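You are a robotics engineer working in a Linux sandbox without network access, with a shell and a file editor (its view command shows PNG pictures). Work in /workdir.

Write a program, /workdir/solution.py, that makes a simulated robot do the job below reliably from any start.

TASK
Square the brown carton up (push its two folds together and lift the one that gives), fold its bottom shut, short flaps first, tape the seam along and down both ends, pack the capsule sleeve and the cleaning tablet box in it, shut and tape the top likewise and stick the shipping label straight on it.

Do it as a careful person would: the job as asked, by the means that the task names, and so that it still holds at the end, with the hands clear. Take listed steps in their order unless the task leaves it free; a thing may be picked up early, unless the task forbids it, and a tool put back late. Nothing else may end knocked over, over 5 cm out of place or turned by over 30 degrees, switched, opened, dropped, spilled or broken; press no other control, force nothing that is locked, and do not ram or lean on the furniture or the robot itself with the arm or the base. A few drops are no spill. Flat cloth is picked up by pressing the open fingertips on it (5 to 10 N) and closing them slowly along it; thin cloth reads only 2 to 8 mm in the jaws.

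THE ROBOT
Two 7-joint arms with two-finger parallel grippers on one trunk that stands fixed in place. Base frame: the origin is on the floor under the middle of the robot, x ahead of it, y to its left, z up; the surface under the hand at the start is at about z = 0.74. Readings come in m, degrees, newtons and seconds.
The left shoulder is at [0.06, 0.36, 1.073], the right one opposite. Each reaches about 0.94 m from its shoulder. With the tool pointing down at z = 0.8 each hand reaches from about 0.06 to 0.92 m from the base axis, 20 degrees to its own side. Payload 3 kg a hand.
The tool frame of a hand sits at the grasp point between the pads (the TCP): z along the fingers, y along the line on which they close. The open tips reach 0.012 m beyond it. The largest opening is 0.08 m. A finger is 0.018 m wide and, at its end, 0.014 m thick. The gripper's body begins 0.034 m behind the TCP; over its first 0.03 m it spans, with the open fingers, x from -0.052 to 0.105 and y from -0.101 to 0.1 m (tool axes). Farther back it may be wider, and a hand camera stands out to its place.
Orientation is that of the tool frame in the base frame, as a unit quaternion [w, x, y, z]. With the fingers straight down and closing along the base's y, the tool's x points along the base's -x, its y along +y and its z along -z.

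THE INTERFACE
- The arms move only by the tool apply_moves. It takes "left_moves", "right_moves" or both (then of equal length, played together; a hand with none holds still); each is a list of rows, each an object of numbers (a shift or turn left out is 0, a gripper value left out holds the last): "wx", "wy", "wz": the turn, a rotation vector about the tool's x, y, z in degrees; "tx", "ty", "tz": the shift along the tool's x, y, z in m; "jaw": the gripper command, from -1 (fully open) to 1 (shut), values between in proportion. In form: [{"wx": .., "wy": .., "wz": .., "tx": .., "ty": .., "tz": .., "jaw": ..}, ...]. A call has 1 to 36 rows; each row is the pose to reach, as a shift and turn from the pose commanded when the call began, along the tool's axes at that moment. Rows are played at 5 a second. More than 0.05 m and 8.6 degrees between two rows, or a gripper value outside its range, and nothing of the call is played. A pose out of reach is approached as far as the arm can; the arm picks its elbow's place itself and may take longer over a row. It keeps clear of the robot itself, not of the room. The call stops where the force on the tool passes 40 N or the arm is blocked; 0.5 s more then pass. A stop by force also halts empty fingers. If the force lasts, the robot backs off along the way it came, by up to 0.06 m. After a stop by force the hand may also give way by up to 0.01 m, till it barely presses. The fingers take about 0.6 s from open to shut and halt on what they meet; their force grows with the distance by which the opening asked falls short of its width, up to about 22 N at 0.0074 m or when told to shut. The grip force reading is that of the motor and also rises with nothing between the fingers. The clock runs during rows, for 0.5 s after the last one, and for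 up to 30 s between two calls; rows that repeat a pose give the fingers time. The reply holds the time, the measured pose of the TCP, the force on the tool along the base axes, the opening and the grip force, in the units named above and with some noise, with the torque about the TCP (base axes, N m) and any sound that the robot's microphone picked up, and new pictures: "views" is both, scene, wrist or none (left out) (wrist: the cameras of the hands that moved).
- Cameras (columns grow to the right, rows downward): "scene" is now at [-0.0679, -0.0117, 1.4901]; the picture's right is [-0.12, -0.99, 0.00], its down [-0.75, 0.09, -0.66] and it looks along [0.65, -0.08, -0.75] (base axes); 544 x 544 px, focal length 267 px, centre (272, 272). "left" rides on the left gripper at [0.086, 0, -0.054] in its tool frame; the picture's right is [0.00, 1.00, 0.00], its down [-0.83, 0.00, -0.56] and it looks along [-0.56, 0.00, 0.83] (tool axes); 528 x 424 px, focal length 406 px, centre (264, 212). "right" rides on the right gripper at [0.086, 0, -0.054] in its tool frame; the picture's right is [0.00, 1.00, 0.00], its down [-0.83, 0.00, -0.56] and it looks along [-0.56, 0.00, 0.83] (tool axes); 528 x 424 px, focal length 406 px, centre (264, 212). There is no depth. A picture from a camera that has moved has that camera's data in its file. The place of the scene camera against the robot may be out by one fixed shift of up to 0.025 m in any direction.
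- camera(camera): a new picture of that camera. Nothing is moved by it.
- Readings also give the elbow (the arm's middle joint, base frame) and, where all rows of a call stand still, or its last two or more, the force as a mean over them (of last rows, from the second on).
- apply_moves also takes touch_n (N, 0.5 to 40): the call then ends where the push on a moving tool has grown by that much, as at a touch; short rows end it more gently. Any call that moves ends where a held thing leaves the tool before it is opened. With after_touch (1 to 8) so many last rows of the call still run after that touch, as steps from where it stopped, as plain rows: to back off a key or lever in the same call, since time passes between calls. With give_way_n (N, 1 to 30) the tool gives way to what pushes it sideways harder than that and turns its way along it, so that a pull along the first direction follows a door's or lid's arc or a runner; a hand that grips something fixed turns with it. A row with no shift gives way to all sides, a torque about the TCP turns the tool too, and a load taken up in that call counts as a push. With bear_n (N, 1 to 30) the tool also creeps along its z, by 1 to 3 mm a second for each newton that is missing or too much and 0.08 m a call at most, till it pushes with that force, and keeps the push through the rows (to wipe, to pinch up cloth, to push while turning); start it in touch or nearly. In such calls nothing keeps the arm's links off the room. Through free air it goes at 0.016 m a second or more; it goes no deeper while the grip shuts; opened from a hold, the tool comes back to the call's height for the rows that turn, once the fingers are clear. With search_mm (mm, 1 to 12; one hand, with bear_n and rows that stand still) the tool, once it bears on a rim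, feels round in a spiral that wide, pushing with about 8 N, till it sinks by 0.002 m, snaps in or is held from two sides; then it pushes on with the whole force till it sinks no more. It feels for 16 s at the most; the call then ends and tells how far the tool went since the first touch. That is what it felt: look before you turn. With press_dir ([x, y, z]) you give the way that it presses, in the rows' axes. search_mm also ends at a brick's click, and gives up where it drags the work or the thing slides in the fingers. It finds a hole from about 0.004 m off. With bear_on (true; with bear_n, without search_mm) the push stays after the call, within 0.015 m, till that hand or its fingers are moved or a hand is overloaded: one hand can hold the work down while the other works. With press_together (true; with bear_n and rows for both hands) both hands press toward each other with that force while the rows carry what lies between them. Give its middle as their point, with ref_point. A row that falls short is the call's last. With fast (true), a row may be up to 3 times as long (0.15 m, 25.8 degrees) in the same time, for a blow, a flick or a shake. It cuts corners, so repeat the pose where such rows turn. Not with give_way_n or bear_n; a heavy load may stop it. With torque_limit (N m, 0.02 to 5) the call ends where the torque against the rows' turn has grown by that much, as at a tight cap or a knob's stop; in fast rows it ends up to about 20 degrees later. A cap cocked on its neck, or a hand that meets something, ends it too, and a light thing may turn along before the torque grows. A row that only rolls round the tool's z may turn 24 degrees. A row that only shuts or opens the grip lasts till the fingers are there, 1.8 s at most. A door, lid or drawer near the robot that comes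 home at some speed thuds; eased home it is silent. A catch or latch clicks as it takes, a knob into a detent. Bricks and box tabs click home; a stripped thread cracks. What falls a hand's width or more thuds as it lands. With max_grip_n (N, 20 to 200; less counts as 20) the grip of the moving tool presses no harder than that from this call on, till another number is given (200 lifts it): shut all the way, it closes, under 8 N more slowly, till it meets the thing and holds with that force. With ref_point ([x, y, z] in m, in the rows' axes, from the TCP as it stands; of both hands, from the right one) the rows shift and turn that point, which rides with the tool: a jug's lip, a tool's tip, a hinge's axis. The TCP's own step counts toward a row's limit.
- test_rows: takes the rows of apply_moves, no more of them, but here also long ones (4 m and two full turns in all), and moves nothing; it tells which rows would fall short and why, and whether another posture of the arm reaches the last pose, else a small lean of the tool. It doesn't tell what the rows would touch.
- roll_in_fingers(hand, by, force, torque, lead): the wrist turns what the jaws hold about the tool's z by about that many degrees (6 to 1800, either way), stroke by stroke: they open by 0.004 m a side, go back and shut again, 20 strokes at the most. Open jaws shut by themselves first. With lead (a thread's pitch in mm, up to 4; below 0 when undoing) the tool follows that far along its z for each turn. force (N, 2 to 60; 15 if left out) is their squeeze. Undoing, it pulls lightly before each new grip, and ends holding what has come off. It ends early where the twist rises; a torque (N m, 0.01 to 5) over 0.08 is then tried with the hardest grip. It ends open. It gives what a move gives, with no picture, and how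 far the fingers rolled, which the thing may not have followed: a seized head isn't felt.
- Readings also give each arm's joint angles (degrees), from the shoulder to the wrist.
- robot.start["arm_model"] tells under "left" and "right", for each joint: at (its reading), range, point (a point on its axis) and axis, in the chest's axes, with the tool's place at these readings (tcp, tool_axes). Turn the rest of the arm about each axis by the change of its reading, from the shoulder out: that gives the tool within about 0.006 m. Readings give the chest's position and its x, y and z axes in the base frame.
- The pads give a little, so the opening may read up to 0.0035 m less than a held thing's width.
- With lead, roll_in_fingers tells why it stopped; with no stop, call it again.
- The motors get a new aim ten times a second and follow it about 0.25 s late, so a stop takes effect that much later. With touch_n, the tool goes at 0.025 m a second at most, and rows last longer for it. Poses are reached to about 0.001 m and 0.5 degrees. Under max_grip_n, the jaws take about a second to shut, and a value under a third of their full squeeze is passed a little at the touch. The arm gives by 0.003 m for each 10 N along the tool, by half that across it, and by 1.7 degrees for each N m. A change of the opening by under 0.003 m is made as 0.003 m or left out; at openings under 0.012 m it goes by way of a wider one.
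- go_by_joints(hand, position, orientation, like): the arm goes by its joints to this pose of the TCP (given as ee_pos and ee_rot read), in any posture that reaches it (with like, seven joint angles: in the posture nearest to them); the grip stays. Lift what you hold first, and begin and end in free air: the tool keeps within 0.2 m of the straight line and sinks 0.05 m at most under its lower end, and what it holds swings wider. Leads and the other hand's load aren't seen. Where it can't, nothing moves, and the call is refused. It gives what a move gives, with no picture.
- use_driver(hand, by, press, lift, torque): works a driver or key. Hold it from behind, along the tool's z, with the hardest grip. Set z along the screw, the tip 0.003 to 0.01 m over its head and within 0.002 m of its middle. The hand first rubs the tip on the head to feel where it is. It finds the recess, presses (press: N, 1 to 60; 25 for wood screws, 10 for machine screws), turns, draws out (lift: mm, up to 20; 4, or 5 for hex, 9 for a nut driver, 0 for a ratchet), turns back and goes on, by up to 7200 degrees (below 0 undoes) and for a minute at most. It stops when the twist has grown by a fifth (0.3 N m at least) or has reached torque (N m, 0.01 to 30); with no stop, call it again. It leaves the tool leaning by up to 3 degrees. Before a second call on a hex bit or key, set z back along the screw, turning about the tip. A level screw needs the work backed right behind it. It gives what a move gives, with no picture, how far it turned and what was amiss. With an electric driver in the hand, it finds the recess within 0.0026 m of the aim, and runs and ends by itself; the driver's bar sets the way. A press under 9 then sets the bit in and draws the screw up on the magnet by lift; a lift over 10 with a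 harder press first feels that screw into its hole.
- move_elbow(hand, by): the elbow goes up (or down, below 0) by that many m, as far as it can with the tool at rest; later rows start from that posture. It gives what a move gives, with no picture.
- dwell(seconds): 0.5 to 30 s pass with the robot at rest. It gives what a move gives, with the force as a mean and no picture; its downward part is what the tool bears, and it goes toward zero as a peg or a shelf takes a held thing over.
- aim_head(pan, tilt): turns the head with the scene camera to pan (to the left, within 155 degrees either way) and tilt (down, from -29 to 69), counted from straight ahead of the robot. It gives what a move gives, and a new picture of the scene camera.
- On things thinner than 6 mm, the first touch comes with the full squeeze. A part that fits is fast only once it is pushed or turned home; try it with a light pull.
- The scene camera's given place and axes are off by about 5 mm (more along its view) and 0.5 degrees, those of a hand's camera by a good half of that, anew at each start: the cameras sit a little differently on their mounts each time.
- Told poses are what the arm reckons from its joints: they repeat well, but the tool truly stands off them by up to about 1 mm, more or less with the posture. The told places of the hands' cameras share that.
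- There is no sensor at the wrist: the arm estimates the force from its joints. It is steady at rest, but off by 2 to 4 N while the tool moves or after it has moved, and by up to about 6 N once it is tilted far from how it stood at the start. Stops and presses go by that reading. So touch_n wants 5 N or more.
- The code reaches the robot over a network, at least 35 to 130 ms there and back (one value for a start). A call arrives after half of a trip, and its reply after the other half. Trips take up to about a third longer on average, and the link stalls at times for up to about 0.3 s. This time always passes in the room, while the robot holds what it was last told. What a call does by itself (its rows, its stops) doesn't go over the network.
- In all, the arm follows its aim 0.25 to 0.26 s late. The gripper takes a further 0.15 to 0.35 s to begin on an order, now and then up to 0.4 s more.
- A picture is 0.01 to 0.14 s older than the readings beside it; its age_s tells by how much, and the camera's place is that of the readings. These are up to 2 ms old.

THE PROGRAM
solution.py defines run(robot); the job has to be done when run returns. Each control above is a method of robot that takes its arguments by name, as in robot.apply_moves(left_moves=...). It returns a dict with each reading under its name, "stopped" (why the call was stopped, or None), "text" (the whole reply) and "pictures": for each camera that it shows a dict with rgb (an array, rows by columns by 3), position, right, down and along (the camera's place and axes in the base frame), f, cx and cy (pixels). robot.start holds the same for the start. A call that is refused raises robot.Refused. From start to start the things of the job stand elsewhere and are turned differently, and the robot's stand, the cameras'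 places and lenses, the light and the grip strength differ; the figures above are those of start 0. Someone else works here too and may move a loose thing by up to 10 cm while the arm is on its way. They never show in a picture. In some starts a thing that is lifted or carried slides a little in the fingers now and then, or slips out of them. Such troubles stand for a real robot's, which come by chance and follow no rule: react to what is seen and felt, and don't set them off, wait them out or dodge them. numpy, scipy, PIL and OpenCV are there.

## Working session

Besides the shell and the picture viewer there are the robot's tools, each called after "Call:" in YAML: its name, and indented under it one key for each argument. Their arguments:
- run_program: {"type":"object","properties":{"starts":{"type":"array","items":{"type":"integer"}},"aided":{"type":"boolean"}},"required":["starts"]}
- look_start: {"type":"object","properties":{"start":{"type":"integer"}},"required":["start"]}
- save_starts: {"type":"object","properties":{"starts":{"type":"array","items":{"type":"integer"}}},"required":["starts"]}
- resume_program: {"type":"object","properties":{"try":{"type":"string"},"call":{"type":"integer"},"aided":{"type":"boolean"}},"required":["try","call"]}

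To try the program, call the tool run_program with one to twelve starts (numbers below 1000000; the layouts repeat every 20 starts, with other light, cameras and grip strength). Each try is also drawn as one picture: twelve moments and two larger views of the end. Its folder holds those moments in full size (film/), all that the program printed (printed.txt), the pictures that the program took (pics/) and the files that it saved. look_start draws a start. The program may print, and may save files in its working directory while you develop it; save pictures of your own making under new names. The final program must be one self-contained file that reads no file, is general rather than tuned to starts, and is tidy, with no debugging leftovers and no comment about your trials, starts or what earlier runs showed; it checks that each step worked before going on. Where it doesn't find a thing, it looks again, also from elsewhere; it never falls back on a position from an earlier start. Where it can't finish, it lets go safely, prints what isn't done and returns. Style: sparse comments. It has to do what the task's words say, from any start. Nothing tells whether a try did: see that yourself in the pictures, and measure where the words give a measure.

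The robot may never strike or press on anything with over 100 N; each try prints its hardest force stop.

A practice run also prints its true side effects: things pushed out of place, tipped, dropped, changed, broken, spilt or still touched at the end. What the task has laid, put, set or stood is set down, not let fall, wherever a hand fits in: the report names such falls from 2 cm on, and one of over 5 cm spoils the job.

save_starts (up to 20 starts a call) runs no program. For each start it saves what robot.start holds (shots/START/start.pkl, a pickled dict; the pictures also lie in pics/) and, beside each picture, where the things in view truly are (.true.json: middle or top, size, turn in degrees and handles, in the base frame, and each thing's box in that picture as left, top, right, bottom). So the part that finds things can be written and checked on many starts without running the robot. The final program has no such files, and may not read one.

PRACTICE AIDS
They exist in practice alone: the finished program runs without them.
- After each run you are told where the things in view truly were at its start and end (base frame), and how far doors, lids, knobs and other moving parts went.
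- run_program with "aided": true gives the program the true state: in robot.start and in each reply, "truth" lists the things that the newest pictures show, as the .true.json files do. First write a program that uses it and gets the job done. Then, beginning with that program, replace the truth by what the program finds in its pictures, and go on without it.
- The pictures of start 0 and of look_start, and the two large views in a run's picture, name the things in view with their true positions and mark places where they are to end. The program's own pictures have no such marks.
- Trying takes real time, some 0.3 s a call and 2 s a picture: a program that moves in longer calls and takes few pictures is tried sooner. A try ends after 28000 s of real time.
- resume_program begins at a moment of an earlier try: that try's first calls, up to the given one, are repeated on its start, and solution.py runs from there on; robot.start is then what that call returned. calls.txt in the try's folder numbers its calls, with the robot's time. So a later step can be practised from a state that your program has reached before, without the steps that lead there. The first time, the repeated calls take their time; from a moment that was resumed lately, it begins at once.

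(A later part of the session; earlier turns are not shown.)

Call:
run_program:
  starts: [1,19,2]
  aided: true

```text
start 1: the program crashed; ended at 3 s after 2 calls; force stops 0; side effects: none; picture: runs/075_start1/film.png
truly, at the start (base frame, m): capsule sleeve middle [0.601, 0.11, 0.76], turned -64.0 degrees; brown carton inside top [0.351, 0.055, 0.813], turned -68.0 degrees; cleaning tablet box middle [0.61, -0.183, 0.757], turned -57.0 degrees; shipping label middle [0.474, 0.31, 0.815], turned -96.0 degrees; label feeder middle [0.5, 0.307, 0.777], turned -96.0 degrees; long dark post middle [0.565, 0.455, 0.832], turned -90.0 degrees; long dark post middle [0.565, 0.505, 0.832], turned -90.0 degrees; leaflet middle [0.801, -0.139, 0.873], turned -97.0 degrees; brass thumb nut middle [0.485, 0.46, 0.75], turned -90.0 degrees; brown carton back top flap middle [0.525, -0.025, 0.751], turned to 0.0 degrees (shut 90.0, open 0.0); brown carton left top flap middle [0.458, 0.131, 0.748], turned to 0.0 degrees (shut 90.0, open 0.0); short pale post middle [0.565, 0.555, 0.818], turned -90.0 degrees; brown carton front top flap middle [0.472, 0.104, 0.742], turned to 0.0 degrees (shut 90.0, open 0.0); brass thumb nut middle [0.485, 0.515, 0.75], turned -90.0 degrees; brown carton back wall middle [0.445, -0.058, 0.751], turned to 178.0 degrees (shut 90.0, open 0.0); post rack middle [0.565, 0.53, 0.758], turned -90.0 degrees
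truly, at the end (base frame, m): brown carton middle [0.392, 0.072, 0.742], turned -68.0 degrees; capsule sleeve middle [0.601, 0.11, 0.76], turned -64.0 degrees; brown carton inside top [0.351, 0.055, 0.813], turned -68.0 degrees; cleaning tablet box middle [0.61, -0.183, 0.757], turned -57.0 degrees; shipping label middle [0.474, 0.31, 0.815], turned -96.0 degrees
truly, parts that move: brown carton back top flap turns from 90 (shut) to 0 (open) degrees: 0 at the start, 0 to 0 on the way, 0 at the end; brown carton left top flap turns from 90 (shut) to 0 (open) degrees: 0 at the start, 0 to 0 on the way, 0 at the end; brown carton front top flap turns from 90 (shut) to 0 (open) degrees: 0 at the start, 0 to 0 on the way, 0 at the end; brown carton back wall turns from 90 (shut) to 0 (open) degrees: 178 at the start, 178 to 178 on the way, 178 at the end
0 look the table over t0 c0
Traceback (most recent call last):
  File "solution.py", line 1195, in run
    step()
    ~~~~^^
  File "solution.py", line 815, in survey
    pictures[h] = self.picture(h)
                  ~~~~~~~~~~~~^^^
  File "solution.py", line 759, in picture
    return self.robot.camera(camera=camera)["pictures"][camera]
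           ~~~~~~~~~~~~~~~~~^^^^^^^^^^^^^^^
  File "solution.py", line 1125, in call
    self.t = reply["time_s"]
             ~~~~~^^^^^^^^^^
KeyError: 'time_s'

start 19: the program crashed; ended at 3 s after 2 calls; force stops 0; side effects: none; picture: runs/075_start19/film.png
truly, at the start (base frame, m): brown carton middle [0.487, 0.054, 0.742], turned -67.0 degrees; capsule sleeve middle [0.706, 0.147, 0.76], turned -70.0 degrees; brown carton inside top [0.446, 0.037, 0.813], turned -67.0 degrees; cleaning tablet box middle [0.697, -0.166, 0.757], turned 49.0 degrees; shipping label middle [0.539, 0.261, 0.815], turned -57.0 degrees; label feeder middle [0.561, 0.275, 0.777], turned -57.0 degrees; brown carton left top flap middle [0.551, 0.115, 0.748], turned to 0.0 degrees (shut 90.0, open 0.0); red tape gun middle [0.576, -0.333, 0.769], turned 3.0 degrees; brown carton front top flap middle [0.566, 0.089, 0.742], turned to 0.0 degrees (shut 90.0, open 0.0); brown carton left wall middle [0.475, 0.082, 0.748], turned to 2.0 degrees (shut 90.0, open 0.0); brown carton right wall middle [0.554, -0.102, 0.744], turned to 2.0 degrees (shut 90.0, open 0.0); brown carton back wall middle [0.542, -0.074, 0.751], turned to 178.0 degrees (shut 90.0, open 0.0); brown carton right top flap middle [0.63, -0.069, 0.744], turned to -0.0 degrees (shut 90.0, open 0.0); long dark post middle [0.665, 0.505, 0.832], turned -90.0 degrees; brown carton back top flap middle [0.622, -0.04, 0.751], turned to 0.0 degrees (shut 90.0, open 0.0); brown carton back bottom flap middle [0.463, -0.108, 0.751], turned to 0.0 degrees (shut 90.0, open 0.0)
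truly, at the end (base frame, m): brown carton middle [0.487, 0.054, 0.742], turned -67.0 degrees; capsule sleeve middle [0.706, 0.147, 0.76], turned -70.0 degrees; brown carton inside top [0.446, 0.037, 0.813], turned -67.0 degrees; cleaning tablet box middle [0.697, -0.166, 0.757], turned 49.0 degrees; shipping label middle [0.539, 0.261, 0.815], turned -57.0 degrees
truly, parts that move: brown carton left top flap turns from 90 (shut) to 0 (open) degrees: 0 at the start, 0 to 0 on the way, 0 at the end; brown carton front top flap turns from 90 (shut) to 0 (open) degrees: 0 at the start, 0 to 0 on the way, 0 at the end; brown carton left wall turns from 90 (shut) to 0 (open) degrees: 2 at the start, 2 to 2 on the way, 2 at the end; brown carton right wall turns from 90 (shut) to 0 (open) degrees: 2 at the start, 2 to 2 on the way, 2 at the end; brown carton back wall turns from 90 (shut) to 0 (open) degrees: 178 at the start, 178 to 178 on the way, 178 at the end; brown carton right top flap turns from 90 (shut) to 0 (open) degrees: -0 at the start, -0 to -0 on the way, -0 at the end; brown carton back top flap turns from 90 (shut) to 0 (open) degrees: 0 at the start, 0 to 0 on the way, 0 at the end; brown carton back bottom flap turns from 90 (shut) to 0 (open) degrees: 0 at the start, 0 to 0 on the way, 0 at the end
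0 look the table over t0 c0
Traceback (most recent call last):
  File "solution.py", line 1195, in run
    step()
    ~~~~^^
  File "solution.py", line 815, in survey
    pictures[h] = self.picture(h)
                  ~~~~~~~~~~~~^^^
  File "solution.py", line 759, in picture
    return self.robot.camera(camera=camera)["pictures"][camera]
           ~~~~~~~~~~~~~~~~~^^^^^^^^^^^^^^^
  File "solution.py", line 1125, in call
    self.t = reply["time_s"]
             ~~~~~^^^^^^^^^^
KeyError: 'time_s'

start 2: the program crashed; ended at 3 s after 2 calls; force stops 0; side effects: none; picture: runs/075_start2/film.png
truly, at the start (base frame, m): capsule sleeve middle [0.585, -0.047, 0.76], turned -64.0 degrees; brown carton inside top [0.354, -0.203, 0.813], turned -83.0 degrees; cleaning tablet box middle [0.607, -0.3, 0.757], turned 63.0 degrees; shipping label middle [0.427, 0.176, 0.815], turned -120.0 degrees; red tape gun middle [0.455, -0.5, 0.769], turned -1.0 degrees; brown carton back top flap middle [0.501, -0.326, 0.751], turned to 0.0 degrees (shut 90.0, open 0.0); brown carton back wall middle [0.416, -0.337, 0.751], turned to 178.0 degrees (shut 90.0, open 0.0); brown carton back bottom flap middle [0.33, -0.347, 0.751], turned to 0.0 degrees (shut 90.0, open 0.0); label feeder middle [0.449, 0.163, 0.777], turned -120.0 degrees; brown carton front top flap middle [0.484, -0.187, 0.742], turned to 0.0 degrees (shut 90.0, open 0.0); brown carton left top flap middle [0.477, -0.158, 0.748], turned to 0.0 degrees (shut 90.0, open 0.0); brown carton left wall middle [0.395, -0.168, 0.748], turned to 2.0 degrees (shut 90.0, open 0.0); brown carton front bottom flap middle [0.313, -0.208, 0.742], turned to 0.0 degrees (shut 90.0, open 0.0); brown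 carton left bottom flap middle [0.313, -0.178, 0.748], turned to 0.0 degrees (shut 90.0, open 0.0); long dark post middle [0.565, 0.305, 0.832], turned -90.0 degrees; folded orange t-shirt middle [0.471, -0.735, 0.791], turned -90.0 degrees
truly, at the end (base frame, m): brown carton middle [0.399, -0.198, 0.742], turned -83.0 degrees; capsule sleeve middle [0.585, -0.047, 0.76], turned -64.0 degrees; brown carton inside top [0.354, -0.203, 0.813], turned -83.0 degrees; cleaning tablet box middle [0.607, -0.3, 0.757], turned 63.0 degrees; shipping label middle [0.427, 0.176, 0.815], turned -120.0 degrees
truly, parts that move: brown carton back top flap turns from 90 (shut) to 0 (open) degrees: 0 at the start, 0 to 0 on the way, 0 at the end; brown carton back wall turns from 90 (shut) to 0 (open) degrees: 178 at the start, 178 to 178 on the way, 178 at the end; brown carton back bottom flap turns from 90 (shut) to 0 (open) degrees: 0 at the start, 0 to 0 on the way, 0 at the end; brown carton front top flap turns from 90 (shut) to 0 (open) degrees: 0 at the start, 0 to 0 on the way, 0 at the end; brown carton left top flap turns from 90 (shut) to 0 (open) degrees: 0 at the start, 0 to 0 on the way, 0 at the end; brown carton left wall turns from 90 (shut) to 0 (open) degrees: 2 at the start, 2 to 2 on the way, 2 at the end; brown carton front bottom flap turns from 90 (shut) to 0 (open) degrees: 0 at the start, 0 to 0 on the way, 0 at the end; brown carton left bottom flap turns from 90 (shut) to 0 (open) degrees: 0 at the start, 0 to 0 on the way, 0 at the end
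0 look the table over t0 c0
Traceback (most recent call last):
  File "solution.py", line 1195, in run
    step()
    ~~~~^^
  File "solution.py", line 815, in survey
    pictures[h] = self.picture(h)
                  ~~~~~~~~~~~~^^^
  File "solution.py", line 759, in picture
    return self.robot.camera(camera=camera)["pictures"][camera]
           ~~~~~~~~~~~~~~~~~^^^^^^^^^^^^^^^
  File "solution.py", line 1125, in call
    self.t = reply["time_s"]
             ~~~~~^^^^^^^^^^
KeyError: 'time_s'
```

```bash
cd /workdir && wc -l src/*.py && cat src/z_dev.py && cat mkdev.py && cat src/a_base.py src/b_motion.py
```

```text
   83 src/a_base.py
  164 src/b_motion.py
  204 src/c_vision.py
  126 src/d_poses.py
  169 src/e_plan.py
  365 src/f_job.py
   95 src/z_dev.py
 1206 total
import base64, pickle, traceback, zlib
np.set_printoptions(precision=3, suppress=True, linewidth=200)
#STATE


class Spy:
    def __init__(self, robot):
        self.r, self.start, self.Refused, self.n, self.T, self.t = robot, robot.start, robot.Refused, CALL0, {}, 0

    def __getattr__(self, name):
        def call(**kw):
            reply = getattr(self.r, name)(**kw)
            self.n += 1
            self.t = reply["time_s"]
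            if name == "go_by_joints":
                self.joints = getattr(self, "joints", 0) + 1
            self.T = {t["name"].replace("brown carton ", ""): t for t in reply.get("truth", [])}
            return reply
        return call


def true_place(T, name):
    if name in SIZE:
        t = T.get("capsule sleeve" if name == SLEEVE else "cleaning tablet box")
        return t and V(*t["centre"][:2], t["yaw"])
    if name == LABEL:
        t = T.get("shipping label")
        return t and V(*t["centre"][:2], t["yaw"] + 90)
    if name == GUN:
        t = T.get("red tape gun")
        return t and V(*t["handles"][0][:2], t["yaw"])
    w = T.get("back wall")
    if w and w["now"] > 170:
        a = wrap(np.degrees(np.arctan2(w["axis"][1], w["axis"][0])), 180)
        return V(*(V(*w["centre"]) + rot(Z, a) @ V(0, 0.07, 0))[:2], a)
    for a, c, turn in (("left", "right", 0), ("back", "front", 90)):
        for end in ("bottom", "top"):
            if f"{a} {end} flap" in T and f"{c} {end} flap" in T:
                p, q = (np.array(T[f"{n} {end} flap"]["pivot"]) for n in (a, c))
                if abs(p[2] - q[2]) < 0.02 and p[2] > 0.825:
                    return V(*(p + q)[:2] / 2, np.degrees(np.arctan2(*(p - q)[1::-1])) - 90 + turn)
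    if w and abs(w["axis"][2]) < 0.3:
        return V(*w["centre"][:2], np.degrees(np.arctan2(w["axis"][1], w["axis"][0])))


def short(v):
    if isinstance(v, (np.ndarray, tuple, list)):
        v = np.asarray(v, float)
        return str(v.round(3 if abs(v[:2]).max() < 1 and abs(v[:2]).max() > 0 and len(v) and abs(v[0]) < 1 and abs(v).max() != 0 and v.dtype and False else 3)).replace("  ", " ")
    return "%.4f" % v if isinstance(v, float) else str(v)[:40]


def note(self, tag, *a):
    T = self.robot.T
    if tag in SHAPES:
        p = true_place(T, tag)
        err = "?" if p is None else "%.0f %.0f %.1f" % (*(a[0] - [*p, *a[0][3:]])[:2] * 1000, wrap(a[0][2] - p[2], 180))
        fl = " ".join(f"{n[0]}{n.split()[1][0]}{t['now']:.0f}" for n, t in sorted(T.items()) if "now" in t and n[0] in "bl") if tag == CARTON else ""
        print(" ", tag[:3], "%.3f %.3f" % tuple(a[0][:2]), a[0][2:].round(1), "m%.2f" % a[1], "err", err, fl)
    else:
        print(" ", tag, *(v.round().astype(int) if isinstance(v, np.ndarray) and abs(v).max() > 1.2 else short(v) for v in a))


Job.note = note


def run(robot):
    spy = Spy(robot)
    state = pickle.loads(zlib.decompress(base64.b64decode(STATE))) if STATE else None
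    if state:
        spy.start = {**robot.start, **state["start"]}
    job = Job(spy)
    if state:
        job.__dict__.update(state["job"])
        job.bot.aim = state["aim"]
        for c, (tint, shift) in state["lenses"].items():
            job.lenses[c].tint, job.lenses[c].shift = tint, shift
    for k, (what, step) in list(enumerate(job.steps()))[FIRST:LAST]:
        pickle.dump({"call": spy.n, "start": {n: spy.start[n] for n in ("arm_model", "chest position")}, "aim": job.bot.aim,
                     "lenses": {c: (l.tint, l.shift) for c, l in job.lenses.items()},
                     "job": {n: v for n, v in job.__dict__.items() if n not in ("robot", "bot", "lenses")}}, open(f"state{k}.pkl", "wb"))
        print(k, what[:24], "t%.0f c%d" % (spy.t, spy.n))
        try:
            step()
        except (Failed, robot.Refused) as e:
            print("FAILED", [f.lineno for f in traceback.extract_tb(e.__traceback__)], [f.name for f in traceback.extract_tb(e.__traceback__)][1:], str(e)[:200])
            print([(job.bot.pose(h)[0], job.bot.last[h + "_joint angles"]) for h in HANDS])
            job.picture("scene")
            break
        if k == 0:
            print("  edge %.3f" % job.edge, "bench", job.bench, "flat", job.choose_flat())
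    else:
        pickle.dump({"call": spy.n, "start": {n: spy.start[n] for n in ("arm_model", "chest position")}, "aim": job.bot.aim,
                     "lenses": {c: (l.tint, l.shift) for c, l in job.lenses.items()},
                     "job": {n: v for n, v in job.__dict__.items() if n not in ("robot", "bot", "lenses")}}, open(f"state{k + 1}.pkl", "wb"))
#!/usr/bin/env python
# mkdev.py FIRST LAST [run folder prefix]
import sys,glob,pickle,zlib,base64
first,last=int(sys.argv[1]),int(sys.argv[2]); state=''; call=0
if len(sys.argv)>3:
    d=glob.glob(f'/workdir/runs/{sys.argv[3]}*')[0]; raw=open(glob.glob(f'{d}/**/state{first}.pkl',recursive=True)[0],'rb').read()
    state=base64.b64encode(zlib.compress(raw)).decode(); call=pickle.loads(raw)['call']; print(d.split('/')[-1],'call',call)
s=''.join(open(f).read() for f in sorted(glob.glob('/workdir/src/[a-f]_*.py')))+open('/workdir/src/z_dev.py').read().replace('#STATE',f'FIRST, LAST, CALL0, STATE = {first}, {last}, {call}, "{state}"')
open('/workdir/solution.py','w').write(s); compile(s,'s','exec')
import itertools

import cv2
import numpy as np
from scipy import ndimage
from scipy.spatial.transform import Rotation, Slerp

X, Y, Z = np.eye(3)
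L, R = "left", "right"
HANDS = (L, R)
SIDE = {L: 1, R: -1}
TABLE = 0.74

# A place is (x, y, yaw). The carton's x runs across its seam, its y along it.
HALF = np.array([0.0735, 0.1035, 0.0528])
FLAP = 0.071
UPSIDE_DOWN, LYING, UPRIGHT = TABLE + 0.121, TABLE + 0.0735, TABLE + 0.053
SLEEVE, TABLETS, GUN, LABEL, CARTON = "capsule sleeve", "tablet box", "tape gun", "label", "carton"
SIZE = {SLEEVE: (0.15, 0.04, 0.04), TABLETS: (0.11, 0.045, 0.035)}
LABEL_HALF, LABEL_Z = (0.057, 0.038), TABLE + 0.075


class Failed(Exception):
    pass


def V(*a):
    return np.array(a, float)


def unit(v):
    return np.asarray(v, float) / np.linalg.norm(v)


def rot(axis, degrees):
    x, y, z = axis
    k, a = np.array([[0, -z, y], [z, 0, -x], [-y, x, 0]]), np.radians(degrees)
    return np.eye(3) + np.sin(a) * k + (1 - np.cos(a)) * k @ k


def frame(z, x):
    z = unit(z)
    x = unit(x - z * (x @ z))
    return np.column_stack([x, np.cross(z, x), z])


def down(yaw=0.0):
    return rot(Z, yaw) @ np.diag([-1.0, 1.0, -1.0])


def turn_between(a, b):
    return np.degrees(np.arccos(np.clip((np.trace(a.T @ b) - 1) / 2, -1, 1)))


def wrap(angle, period=360):
    return (angle + period / 2) % period - period / 2


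def ramp(x, a, b):
    return float(np.clip((x - a) / (b - a), 0, 1))


def steps(a, b, size):
    return np.linspace(a, b, int(np.ceil(abs(b - a) / size)) + 1)[1:]


def axes(place, z=0.0):
    return V(place[0], place[1], z), rot(Z, place[2])


def placed(points, place):
    origin, K = axes(place)
    return origin + points @ K.T


def shifted(pose, by):
    return pose[0] + by, pose[1]


def block(xs, ys, zs):
    return np.array(list(itertools.product(xs, ys, zs)), float)


class Arm:
    """Kinematics, to choose postures that keep the elbow up and the joints off their limits."""

    def __init__(self, model, chest):
        self.q0 = np.radians(model["at"])
        self.low, self.high = np.radians(model["range"]).T
        self.points = np.array(model["point"]) + chest
        self.axes = np.array([unit(a) for a in model["axis"]])
        self.tcp = np.array(model["tcp"]) + chest
        self.tool = Rotation.from_matrix(np.array(model["tool_axes"]).T).as_matrix()

    def forward(self, q):
        r, t, points, spins = np.eye(3), np.zeros(3), [], []
        for point, axis, angle in zip(self.points, self.axes, np.degrees(q - self.q0)):
            points.append(r @ point + t)
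            spins.append(r @ axis)
            m = rot(spins[-1], angle)
            r, t = m @ r, m @ (t - points[-1]) + points[-1]
        p = r @ self.tcp + t
        return p, r @ self.tool, np.vstack([np.cross(spins, p - points).T, 0.3 * np.transpose(spins)])

    def solve(self, pose, q, rounds):
        for _ in range(rounds):
            at, tool, jac = self.forward(q)
            miss = np.r_[pose[0] - at, 0.3 * Rotation.from_matrix(pose[1] @ tool.T).as_rotvec()]
            if np.linalg.norm(miss) < 3e-4:
                break
            dq = jac.T @ np.linalg.solve(jac @ jac.T + 1e-4 * np.eye(6), miss)
            q = np.clip(q + dq * min(1, 0.4 / abs(dq).max()), self.low, self.high)
        return q, np.linalg.norm(miss)

    def follow(self, poses, q):
        """The least distance from a joint limit along the poses, in degrees, and the last posture."""
        least = 180.0
        for pose in poses[:1] + path(poses[0], poses[1:], 0.07, 16):
            q, miss = self.solve(pose, q, 12)
            least = min(least, np.degrees(np.minimum(q - self.low, self.high - q)).min() - 1000 * miss)
            if least < -10:
                break
        return least, q

    def posture(self, poses):
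        """A natural posture at poses[0] from which the arm can follow them all, and its margin."""
        found = []
        for twist, roll in itertools.product((0, 70, -70), (-150, -45, 60)):
            q = np.radians([20, 10, 0, 130, twist, 60, roll])
            for _ in range(3):
                q[2] = 0
                q, miss = self.solve(poses[0], q, 15)
            if all(abs(q - other).max() > 0.3 for other in found):
                found.append(q)
        margins = [self.follow(poses, q)[0] for q in found]
        costs = [abs(q[2]) + abs(q[0]) / 2 + max(0, abs(q[4]) - 1.8) + max(0, -q[5]) / 2 - min(m, 20) / 50 + 3 * (m < 0)
                 for q, m in zip(found, margins)]
        return found[np.argmin(costs)], margins[np.argmin(costs)]


def between(a, b, shares):
    turns = Slerp([0, 1], Rotation.from_matrix([a[1], b[1]]))(shares).as_matrix()
    return [(a[0] + (b[0] - a[0]) * k, r) for k, r in zip(shares, turns)]


def path(start, poses, step, turn=8.0):
    out = []
    for a, b in zip([start, *poses], poses):
        n = int(max(np.linalg.norm(b[0] - a[0]) / step, turn_between(a[1], b[1]) / turn) + 0.999)
        out += between(a, b, np.linspace(0, 1, max(n, 1) + 1)[1:])
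    return out


class Bot:
    def __init__(self, robot):
        self.robot, self.last, self.heard = robot, robot.start, ""
        self.arms = {h: Arm(robot.start["arm_model"][h], np.array(robot.start["chest position"])) for h in HANDS}
        self.aim = {h: self.pose(h) for h in HANDS}

    def pose(self, h):
        w, x, y, z = self.last[h + "_ee_rot"]
        return V(*self.last[h + "_ee_pos"]), Rotation.from_quat([x, y, z, w]).as_matrix()

    def force(self, h):
        return V(*self.last[h + "_contact_force"])

    def gap(self, h):
        return self.last[h + "_finger_gap"]

    def sync(self, *hands):
        self.aim.update({h: self.pose(h) for h in hands})

    def take(self, reply, touching=False):
        self.last = reply
        self.heard += " ".join(line for line in reply["text"].split("\n") if "heard" in line)
        if reply["stopped"]:
            self.sync(*HANDS)
            if not touching:
                raise Failed(f"the arm was stopped: {reply['stopped']}")

    def rows(self, h, poses, gaps):
        at, tool = self.aim[h]
        rows = []
        for (p, r), gap in zip(poses, gaps):
            move = (*tool.T @ (p - at), *np.degrees(Rotation.from_matrix(tool.T @ r).as_rotvec()))
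            rows.append(dict(zip(("tx", "ty", "tz", "wx", "wy", "wz"), map(float, move))))
            if gap is not None:
                rows[-1]["jaw"] = float(np.clip(1 - gap / 0.04, -1, 1))
        return rows

    def play(self, paths, gaps=None, **options):
        """Plays one pose a row for each hand in paths; gaps holds an opening, or one for each row."""
        count = max(map(len, paths.values()))
        paths = {h: poses + poses[-1:] * (count - len(poses)) for h, poses in paths.items()}
        gaps = {h: np.broadcast_to((gaps or {}).get(h), count) for h in paths}
        for i in range(0, count, 36):
            moves = {h + "_moves": self.rows(h, poses[i:i + 36], gaps[h][i:]) for h, poses in paths.items()}
            self.aim.update({h: poses[i:i + 36][-1] for h, poses in paths.items()})
            self.take(self.robot.apply_moves(**moves, **options), "touch_n" in options)
            if self.last["stopped"]:
                return
            for h in paths:
                (p, r), (aim, tool) = self.pose(h), self.aim[h]
                if np.linalg.norm(p - aim) > 0.015 or turn_between(r, tool) > 6:
                    self.sync(*HANDS)
                    raise Failed(f"the {h} arm fell short")

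    def creep(self, h, *poses, step=0.004, gap=None, **options):
        self.play({h: path(self.aim[h], poses, step)}, {h: gap}, **options)

    def move_all(self, routes, gaps=None, step=0.045):
        paths = {}
        for h, poses in routes.items():
            *early, before, end = [self.aim[h]] + path(self.aim[h], poses, step)
            paths[h] = (early + [before])[1:] + between(before, end, (0.6, 0.9, 1.0))
        self.play(paths, gaps)

    def move(self, h, *poses, step=0.045, gap=None):
        self.move_all({h: poses}, {h: gap}, step)

    def jaws(self, h, gap):
        self.play({h: [self.aim[h]] * 6}, {h: gap})

    def dwell(self, seconds):
        self.take(self.robot.dwell(seconds=seconds))

    def enter(self, routes, gaps=None, like=None):
        """Takes each hand through free air to the first of its poses, in a posture that suits them all."""
        postures = {}
        for h, poses in routes.items():
            arm = self.arms[h]
            best, margin = arm.posture(poses) if like is None else (arm.solve(poses[0], np.radians(like), 30)[0], 15)
            on_the_way, q = arm.follow([self.aim[h], poses[0]], np.radians(self.last[h + "_joint angles"]))
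            if on_the_way < 2 or abs(q - best).max() > 0.35 or arm.follow(poses, q)[0] < min(15, margin - 2):
                postures[h] = np.degrees(best).tolist()
        if not postures:
            return self.move_all({h: poses[:1] for h, poses in routes.items()}, gaps)
        for h, ((p, r), *_) in routes.items():
            if h in postures:
                x, y, z, w = Rotation.from_matrix(r).as_quat().tolist()
                reply = self.robot.go_by_joints(hand=h, position=p.tolist(), orientation=[w, x, y, z], like=postures[h])
                self.aim[h] = p, r
                self.take(reply)
            else:
                self.move(h, (p, r), gap=(gaps or {}).get(h))
```

```bash
cd /workdir && cat src/c_vision.py src/d_poses.py
```

```text
CAMERA_AT = V(0.086, 0, -0.054)
CAMERA_AXES = np.array([[0, 1, 0], [-0.8264, 0, -0.5631], [-0.5631, 0, 0.8264]])
# Two edges at which a finger's dark tip meets its white shank: tool frame, y from the pad.
FINGER_EDGES = np.array([[[0.009, 0.0091, 0.0093], [0.009, 0.0091, -0.0053]], [[0.009, 0.008, -0.0053], [0.0, 0.0082, -0.0053]]])


def disc(x, y, radius, zs):
    return np.array([(x + radius * np.cos(a), y + radius * np.sin(a), z) for a in np.arange(16) * np.pi / 8 for z in zs])


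def flat_shape():
    return [block((-0.121, 0.121), (-0.1715, 0.1715), (TABLE, TABLE + 0.008))]


def tube_shape(lean=0.0, near=0.121):
    points = block((-near, 0.121 if near > 0.1 else near), (-HALF[1], HALF[1]), (TABLE, TABLE + 2 * HALF[0]))
    return [points + np.outer(points[:, 2] - LYING, np.tan(np.radians(lean)) * Y)]


def box_shape(z, short=90.0, long=90.0):
    """The standing carton with its middle at height z and its upper flaps folded in by these angles."""
    parts = [block((-HALF[0], HALF[0]), (-HALF[1], HALF[1]), (TABLE, z + 0.05))]
    for angle, out, reach, width, up in ((short, Y, 0.1025, 0.068, 0.0465), (long, X, 0.0725, 0.1, 0.051)):
        a = np.radians(angle)
        for s in (-1, 1):
            parts.append(np.array([(z + up + d * np.cos(a)) * Z + s * (reach - d * np.sin(a)) * out + w * np.cross(Z, out)
                                   for d in (0, FLAP) for w in (-width, width)]))
    return parts


def gun_shape():
    return [block((-0.058, 0.069), (-0.01, 0.01), (TABLE + 0.016, TABLE + 0.042)), disc(0.13, 0.026, 0.037, [TABLE + 0.055])]


def goods_shape(name):
    length, width, height = SIZE[name]
    return [block((-length / 2, length / 2), (-width / 2, width / 2), (TABLE, TABLE + height))]


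def label_shape(z=LABEL_Z):
    return [block((-LABEL_HALF[0], LABEL_HALF[0]), (-LABEL_HALF[1], LABEL_HALF[1]), [z])]


def feeder_shape():
    return [block((-0.034, 0.086), (-0.059, 0.059), (TABLE, LABEL_Z - 0.001))] + label_shape()


def within(x, low, high, soft=0.05):
    return np.clip(0.5 + np.minimum(x - low, high - x) / (2 * soft), 0, 1)


def climb(score, start, stride, halvings):
    at, stride = np.array(start, float), np.array(stride, float)
    best = score(at)
    for _ in range(halvings):
        for _ in range(12):
            before = best
            for move in (*np.diag(stride), *np.diag(-stride)):
                rating = score(at + move)
                if rating > best:
                    at, best = at + move, rating
            if best == before:
                break
        stride /= 2
    return at, best


class Lens:
    """What is learnt about one camera: the table's tint in it, and how far it sits off its told place."""

    def __init__(self):
        self.tint, self.shift = None, np.zeros(3)

    def calibrate(self, picture, gap):
        grey = cv2.GaussianBlur(np.log(picture["rgb"].astype(np.float32).mean(2) + 8), (0, 0), 0.8)
        edge = np.vstack([np.linspace(*ends, 16)[1:-1] for ends in FINGER_EDGES]) + gap / 2 * Y
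        sides = [(np.vstack([edge + k * Y, (edge + k * Y) * (1, -1, 1)]) - CAMERA_AT) @ CAMERA_AXES.T for k in (4e-4, -4e-4)]

        def contrast(shifts):
            rays = [points - np.reshape(shifts, (-1, 1, 3)) for points in sides]
            light, dark = (cv2.remap(grey, np.float32(d[..., :2] / d[..., 2:] * picture["f"] + (picture["cx"], picture["cy"]) - 0.5),
                                     None, cv2.INTER_LINEAR, borderMode=cv2.BORDER_REPLICATE) for d in rays)
            return np.clip(light - dark, -1, 1.2).mean(1)

        across = np.linspace(-0.007, 0.007, 29)
        shifts = block(across, across, 2 * across)
        shift, rating = climb(lambda v: contrast(v)[0], shifts[contrast(shifts).argmax()], (3e-4, 3e-4, 6e-4), 4)
        if rating > 0.4:
            self.shift = shift
        return rating


class View:
    def __init__(self, picture, lens, edge=0.0):
        self.axes = np.array([picture["right"], picture["down"], picture["along"]], float)
        self.eye = np.array(picture["position"]) + lens.shift @ self.axes
        self.f, self.centre = picture["f"], V(picture["cx"], picture["cy"]) - 0.5
        rgb = cv2.GaussianBlur(picture["rgb"].astype(np.float32), (0, 0), 0.7) + 4
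        self.shape = rgb.shape[:2]
        tint = np.log(rgb[..., ::2] / rgb[..., 1:2])
        ground = self.on_plane(np.dstack(np.indices(self.shape)[::-1]), TABLE)
        self.over_table = ground[..., 0] > edge
        self.fingers = np.zeros(self.shape, bool)
        self.fingers[305:, :140] = self.fingers[305:, -140:] = self.shape[0] < self.shape[1]
        if lens.tint is None:
            sample = tint[(abs(ground[..., 0] - 0.6) < 0.22) & (abs(ground[..., 1]) < 0.6)]
            sample = sample[within(sample[:, 1] - sample[:, 0], 0.1, 0.7) > 0.5]
            lens.tint = np.median(sample, 0)
            for _ in range(3):
                lens.tint = np.median(sample[np.linalg.norm(sample - lens.tint, axis=1) < 0.1], 0)
        red, blue = np.moveaxis(tint - lens.tint, 2, 0)
        self.table = within(red, -0.17, 0.07, 0.025) * within(blue, -0.07, 0.2, 0.025)
        self.light = rgb[..., 1] / np.median(rgb[..., 1][self.table >= min(0.5, self.table.max())])
        neutral = within(red, 0.05, 0.3, 0.025) * within(blue, -0.32, -0.05, 0.025)
        self.colours = {
            CARTON: within(red, 0.2, 0.85) * within(blue, -1.6, -0.3),
            GUN: within(red, 0.88, 3, 0.1) * within(blue, -0.62, 0.1, 0.1),
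            SLEEVE: within(red, 0.25, 2) * within(blue, 0.1, 2),
            "stripe": within(red, -3, -0.3) * within(blue, 0.1, 2),
            "grey": neutral,
            LABEL: neutral * within(self.light, 1.35, 9, 0.15)}
        self.colours[TABLETS] = np.maximum(within(red, -3, -0.17), neutral * within(self.light, 0.55, 9, 0.1))
        for name, size in ((SLEEVE, 0.008), (TABLETS, 0.005), (LABEL, 0.008)):
            k = int(size * self.f / abs(self.eye[2] - TABLE)) // 2 * 2 + 3
            self.colours[name] = cv2.morphologyEx(self.colours[name], cv2.MORPH_CLOSE, np.ones((k, k)))

    def project(self, points):
        d = (points - self.eye) @ self.axes.T
        return self.centre + self.f * d[..., :2] / np.maximum(d[..., 2:], 0.02)

    def on_plane(self, pixels, z):
        rays = (pixels - self.centre) / self.f @ self.axes[:2] + self.axes[2]
        return self.eye + rays * (z - self.eye[2]) / np.minimum(rays[..., 2:], -1e-3)

    def sample(self, image, points):
        return cv2.remap(np.float32(image), np.float32(self.project(points)), None, cv2.INTER_LINEAR)

    def draw(self, parts, place):
        mask = np.zeros(self.shape, np.uint8)
        for part in parts:
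            cv2.fillConvexPoly(mask, cv2.convexHull(np.int32(16 * self.project(placed(part, place)))), 1, shift=4)
        return mask

    def evidence(self, colour):
        """For each pixel, how much it speaks for (above 0) or against a thing of this colour being there."""
        own = self.colours[colour]
        against = 1.0 if colour == LABEL else 0.25 + 0.75 * self.table
        return cv2.GaussianBlur(np.float32((own - (1 - own) * against) * self.over_table), (0, 0), 1.0)

    def fit(self, colour, shape, guesses, stride=(0.016, 0.016, 8), halvings=7):
        """Lays the outline of shape(*rest) over that colour. Gives (x, y, yaw, *rest) and the match, at most 1."""
        evidence = self.evidence(colour)

        def score(v):
            mask = self.draw(shape(*v[3:]), v)
            return cv2.mean(evidence, mask)[0] * cv2.countNonZero(mask)

        rough = max((climb(score, guess, stride, 2) for guess in guesses), key=lambda result: result[1])[0]
        best = climb(score, rough, np.array(stride) / 4, halvings - 2)[0]
        return best, self.match(colour, shape(*best[3:]), best)

    def match(self, colour, parts, place):
        inside = self.draw(parts, place)
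        pixels = self.project(placed(np.vstack(parts), place))
        seen = np.mean(np.all((pixels > -10) & (pixels < V(*self.shape[::-1]) + 10), axis=1))
        rim = cv2.dilate(inside, np.ones((11, 11))) - cv2.dilate(inside, np.ones((3, 3)))
        own = np.float32(self.colours[colour])
        return seen * cv2.mean(own, inside)[0] * (1 - cv2.mean(own, rim * self.over_table.astype(np.uint8))[0])

    def table_starts(self):
        """For lines across the table, the x at which its top begins."""
        xs, ys = np.arange(0.1, 0.5, 0.002), np.arange(-0.6, 0.5, 0.02)
        points = block(xs, ys, [TABLE]).reshape(len(xs), len(ys), 3)
        top = self.sample(self.table, points) > 0.5
        first = np.argmax(ndimage.binary_opening(top, np.ones((12, 1))), 0)
        in_sight = self.sample(np.ones(self.shape), points)[first - 4, np.arange(len(ys))] > 0.99
        return list(xs[first][in_sight & (first > 4)])

    def blobs(self, colour, z, least):
        """The middles, at height z, of the largest patches of a colour within reach."""
        mask = np.uint8((self.colours[colour] > 0.5) & self.over_table)
        _, _, stats, middles = cv2.connectedComponentsWithStats(mask)
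        points = self.on_plane(middles[1:], z)
        areas = stats[1:, 4] * (np.linalg.norm(points - self.eye, axis=1) / self.f) ** 2
        good = (areas > least) & (points[:, 0] < 0.85) & (abs(points[:, 1]) < 0.65)
        return points[good][np.argsort(-areas[good])][:5]

    def search(self, name, shape):
        """Looks all over the picture for a thing. Gives the best match and its place."""
        colour, least, turns = {CARTON: (CARTON, 0.012, (-45, 0, 45)), GUN: (GUN, 0.0012, range(0, 360, 30)),
                                SLEEVE: (SLEEVE, 0.001, (0, 45, 90, 135)), TABLETS: ("stripe", 0.0001, (0, 45, 90, 135)),
                                LABEL: (LABEL, 0.002, (-60, 0, 60))}[name]
        rated = [(0.0, None)]
        for middle in self.blobs(colour, np.vstack(shape())[:, 2].mean(), least):
            offset = V(0.11, 0.02, 0) * (name == GUN)
            place, match = self.fit(name, shape, [(*(middle - rot(Z, a) @ offset)[:2], a) for a in turns], halvings=6)
            place[2] = wrap(place[2], 360 if name == GUN else 180)
            if name == LABEL:
                rim = self.draw(feeder_shape(), place) - self.draw(label_shape(), place)
                match *= cv2.mean(np.float32((self.light < 1.25) & (self.colours["grey"] + (self.light < 0.45) > 0.3)), rim)[0]
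            rated.append((match, place))
        return max(rated, key=lambda result: result[0])


# Poses are (position, rotation) of a hand, in the axes of the thing that they work on.
HOME = {L: (V(0.35, 0.27, 1.25), rot(Z, -12) @ rot(Y, 12) @ down()),
        R: (V(0.35, -0.39, 1.25), rot(Z, 12) @ rot(Y, 12) @ down())}
GUN_GRIP, GUN_ROLLER = V(0.05, 0, 0), V(0.235, -0.033, 0)
GUN_TOOL = rot(Y, -17.5) @ down()


def on(place, pose):
    origin, K = axes(place)
    return origin + K @ pose[0], K @ pose[1]


def raised(pose, z):
    return V(*pose[0][:2], max(z, pose[0][2])), pose[1]


def touch(at, r, toward, gap=0.0, finger=0):
    """The pose in which the fingertips' leading corner, edge or face, seen along `toward`, lies at `at`."""
    corners = np.array([r @ V(x, side * (gap / 2 + y), 0.012) for x in (-0.009, 0.009) for y in (0, 0.014)
                        for side in (-1, 1) if side * finger >= 0])
    depth = corners @ toward
    weight = np.exp((depth - depth.max()) / 0.0007)
    lead = weight @ corners / weight.sum()
    return at - lead - toward * (depth.max() - lead @ toward), r


def view_pose(h, target, distance, lean=20):
    along = unit(V(np.tan(np.radians(lean)), -0.15 * SIDE[h], -1))
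    r = frame(along, Y) @ CAMERA_AXES
    return target - distance * along - r @ CAMERA_AT, r


def square_pose(h, a, push=0.0, press=0.003):
    """The end walls have risen by a degrees. The left hand backs one fold, the right one hooks the other."""
    fold, s = V(0, 0.17 - 0.06 * ramp(a, 30, 75), TABLE), np.radians(a)
    if h == L:
        tilt, away = 7 + 23 * ramp(a, 30, 70), ramp(a, 105, 130)
        r = rot(X, -tilt) @ down(-90)
        out = max(0, 0.012 - 0.08 / np.tan(np.radians(min(a, 105)))) + 0.1 * away
        up = 0.001 + 0.018 * np.sin(np.radians(tilt)) + 0.003 * ramp(a, 15, 30) + 0.12 * away
        return fold + V(0, out, up) - r @ V(-0.009, 0, 0.012), r
    tilt = 10 - 5 * ramp(a, 55, 85) - 5 * ramp(a, 100, 120)
    r = rot(X, tilt) @ down()
    along = -0.2 - 0.14 * np.cos(s) + push + (0.002 - push) * ramp(a, 5, 30)
    up = 0.0036 + 0.14 * np.sin(s) + (0.0035 - 0.046 * np.sin(np.radians(tilt)) - press) * ramp(a, 70, 95)
    return fold + V(0, along, up) - r @ V(0, -0.023, 0.012), r


# Quarter turns of the carton: its middle's height before and after, where it is clamped, the hands' first pitch.
FLIPS = ((LYING, UPSIDE_DOWN, V(-0.015, 0, 0.02), -30), (UPSIDE_DOWN, LYING, V(-0.03, 0, 0), -35),
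         (LYING, UPRIGHT, V(-0.03, 0, 0.02), -50))


def flip_pose(h, flip, k, lift=0.0, out=-0.002):
    before, after, grip, pitch = flip
    s, a = SIDE[h], np.radians(90 * k)
    height = TABLE + (before - TABLE) * np.cos(a) + (after - TABLE) * np.sin(a) + lift
    r = rot(Y, pitch + 90 * k) @ rot(X, s * 28) @ frame(-s * Y, Z) @ rot(X, -10 if h == L else 14)
    return touch(rot(Y, 90 * k) @ grip + V(0, s * (HALF[1] + out), height), r, -s * Y)


def flap_pose(hinge, inward, angle, r, reach, off, gap, finger=0):
    a = np.radians(angle)
    normal = np.sin(a) * Z - np.cos(a) * inward
    return touch(hinge + reach * (np.cos(a) * Z + np.sin(a) * inward) + (0.00175 + off) * normal, r, -normal, gap, finger)


def short_pose(h, z, a, off=0.0):
    s = SIDE[h]
    r = rot(X, -s * np.interp(a, (0, 90, 135), (35, 25, 20))) @ down()
    return flap_pose(V(-0.008, s * 0.102, z + 0.0465), -s * Y, a, r, 0.038, off, 0.08, -s)


def long_pose(h, z, a, off=0.0):
    s, lean = -SIDE[h], np.interp(a, (-25, 10), (0, 30))
    r, hinge = rot(Y, s * lean) @ down(90 + 90 * s), V(s * 0.072, 0, z + 0.051)
    if a < -lean:
        return hinge + FLAP * rot(Y, -s * a) @ Z + r @ V(0.0105 + off, 0, 0.001), r
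    return flap_pose(hinge, -s * X, a, r, np.interp(a, (40, 70), (0.058, 0.042)), off, 0.06)


def spread_pose(h, z, a, off=0.0):
    s = -SIDE[h]
    r = rot(Y, s * np.interp(a, (30, 90), (30, 18))) @ down(90 + 90 * s)
    off += 0.013 * np.tan(np.radians(max(0, 30 - a)))
    return flap_pose(V(s * 0.072, 0, z + 0.051), s * X, a, r, np.interp(a, (30, 70), (0.058, 0.05)), off, 0.06)


def hold_pose(z, along, up):
    return touch(V(0, along, z + HALF[2] + up), rot(Z, -45) @ rot(Y, -28) @ down(), -Z, 0.06)


def gun_pose(z, along, up, pitch=-85):
    """The roller's axis lies over the seam at y = along, `up` above the carton's top."""
    x = rot(X, -pitch) @ -Y
    gun = np.column_stack([x, np.cross(X, x), X])
    return V(0, along, z + HALF[2] + up) + gun @ (GUN_GRIP - GUN_ROLLER), gun @ GUN_TOOL


def gun_detour(z):
    """From the right, behind the hand that holds the flaps, to the left end wall."""
    top = z + HALF[2]
    return [(V(0.125, -0.28, top + 0.2), rot(Y, 48) @ GUN_TOOL), (V(0.11, 0.05, top + 0.2), rot(Y, 48) @ GUN_TOOL),
            (V(0.05, 0.15, top + 0.22), rot(Y, 75) @ GUN_TOOL), gun_pose(z, 0.15, 0.03), gun_pose(z, 0.138, -0.05)]


def grasp_pose(name, roll=0):
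    """Near the thing's rear end, leaning back from the rest of it."""
    length, _, height = SIZE[name]
    return V(0.016 - length / 2, 0, TABLE + height / 2) + rot(X, roll) @ Z * (height / 2 - 0.004), rot(X, roll) @ rot(Y, -28) @ down(180)


def pack_pose(side, end, z):
    return V(side * 0.023, -end * 0.035, z), rot(Y, -side * 6) @ down(-90 * end)


def pinch_pose(at):
    """Fingers one above the other, pitched down along x, with their tips at `at`."""
    r = frame(rot(Y, 45) @ X, Y)
    return at - 0.012 * r[:, 2], r


def wipe_pose(x, y, up, tilt):
    return touch(V(x, y, UPRIGHT + HALF[2] + up), rot(X, -tilt) @ down(-90), -Z, 0.03)
```

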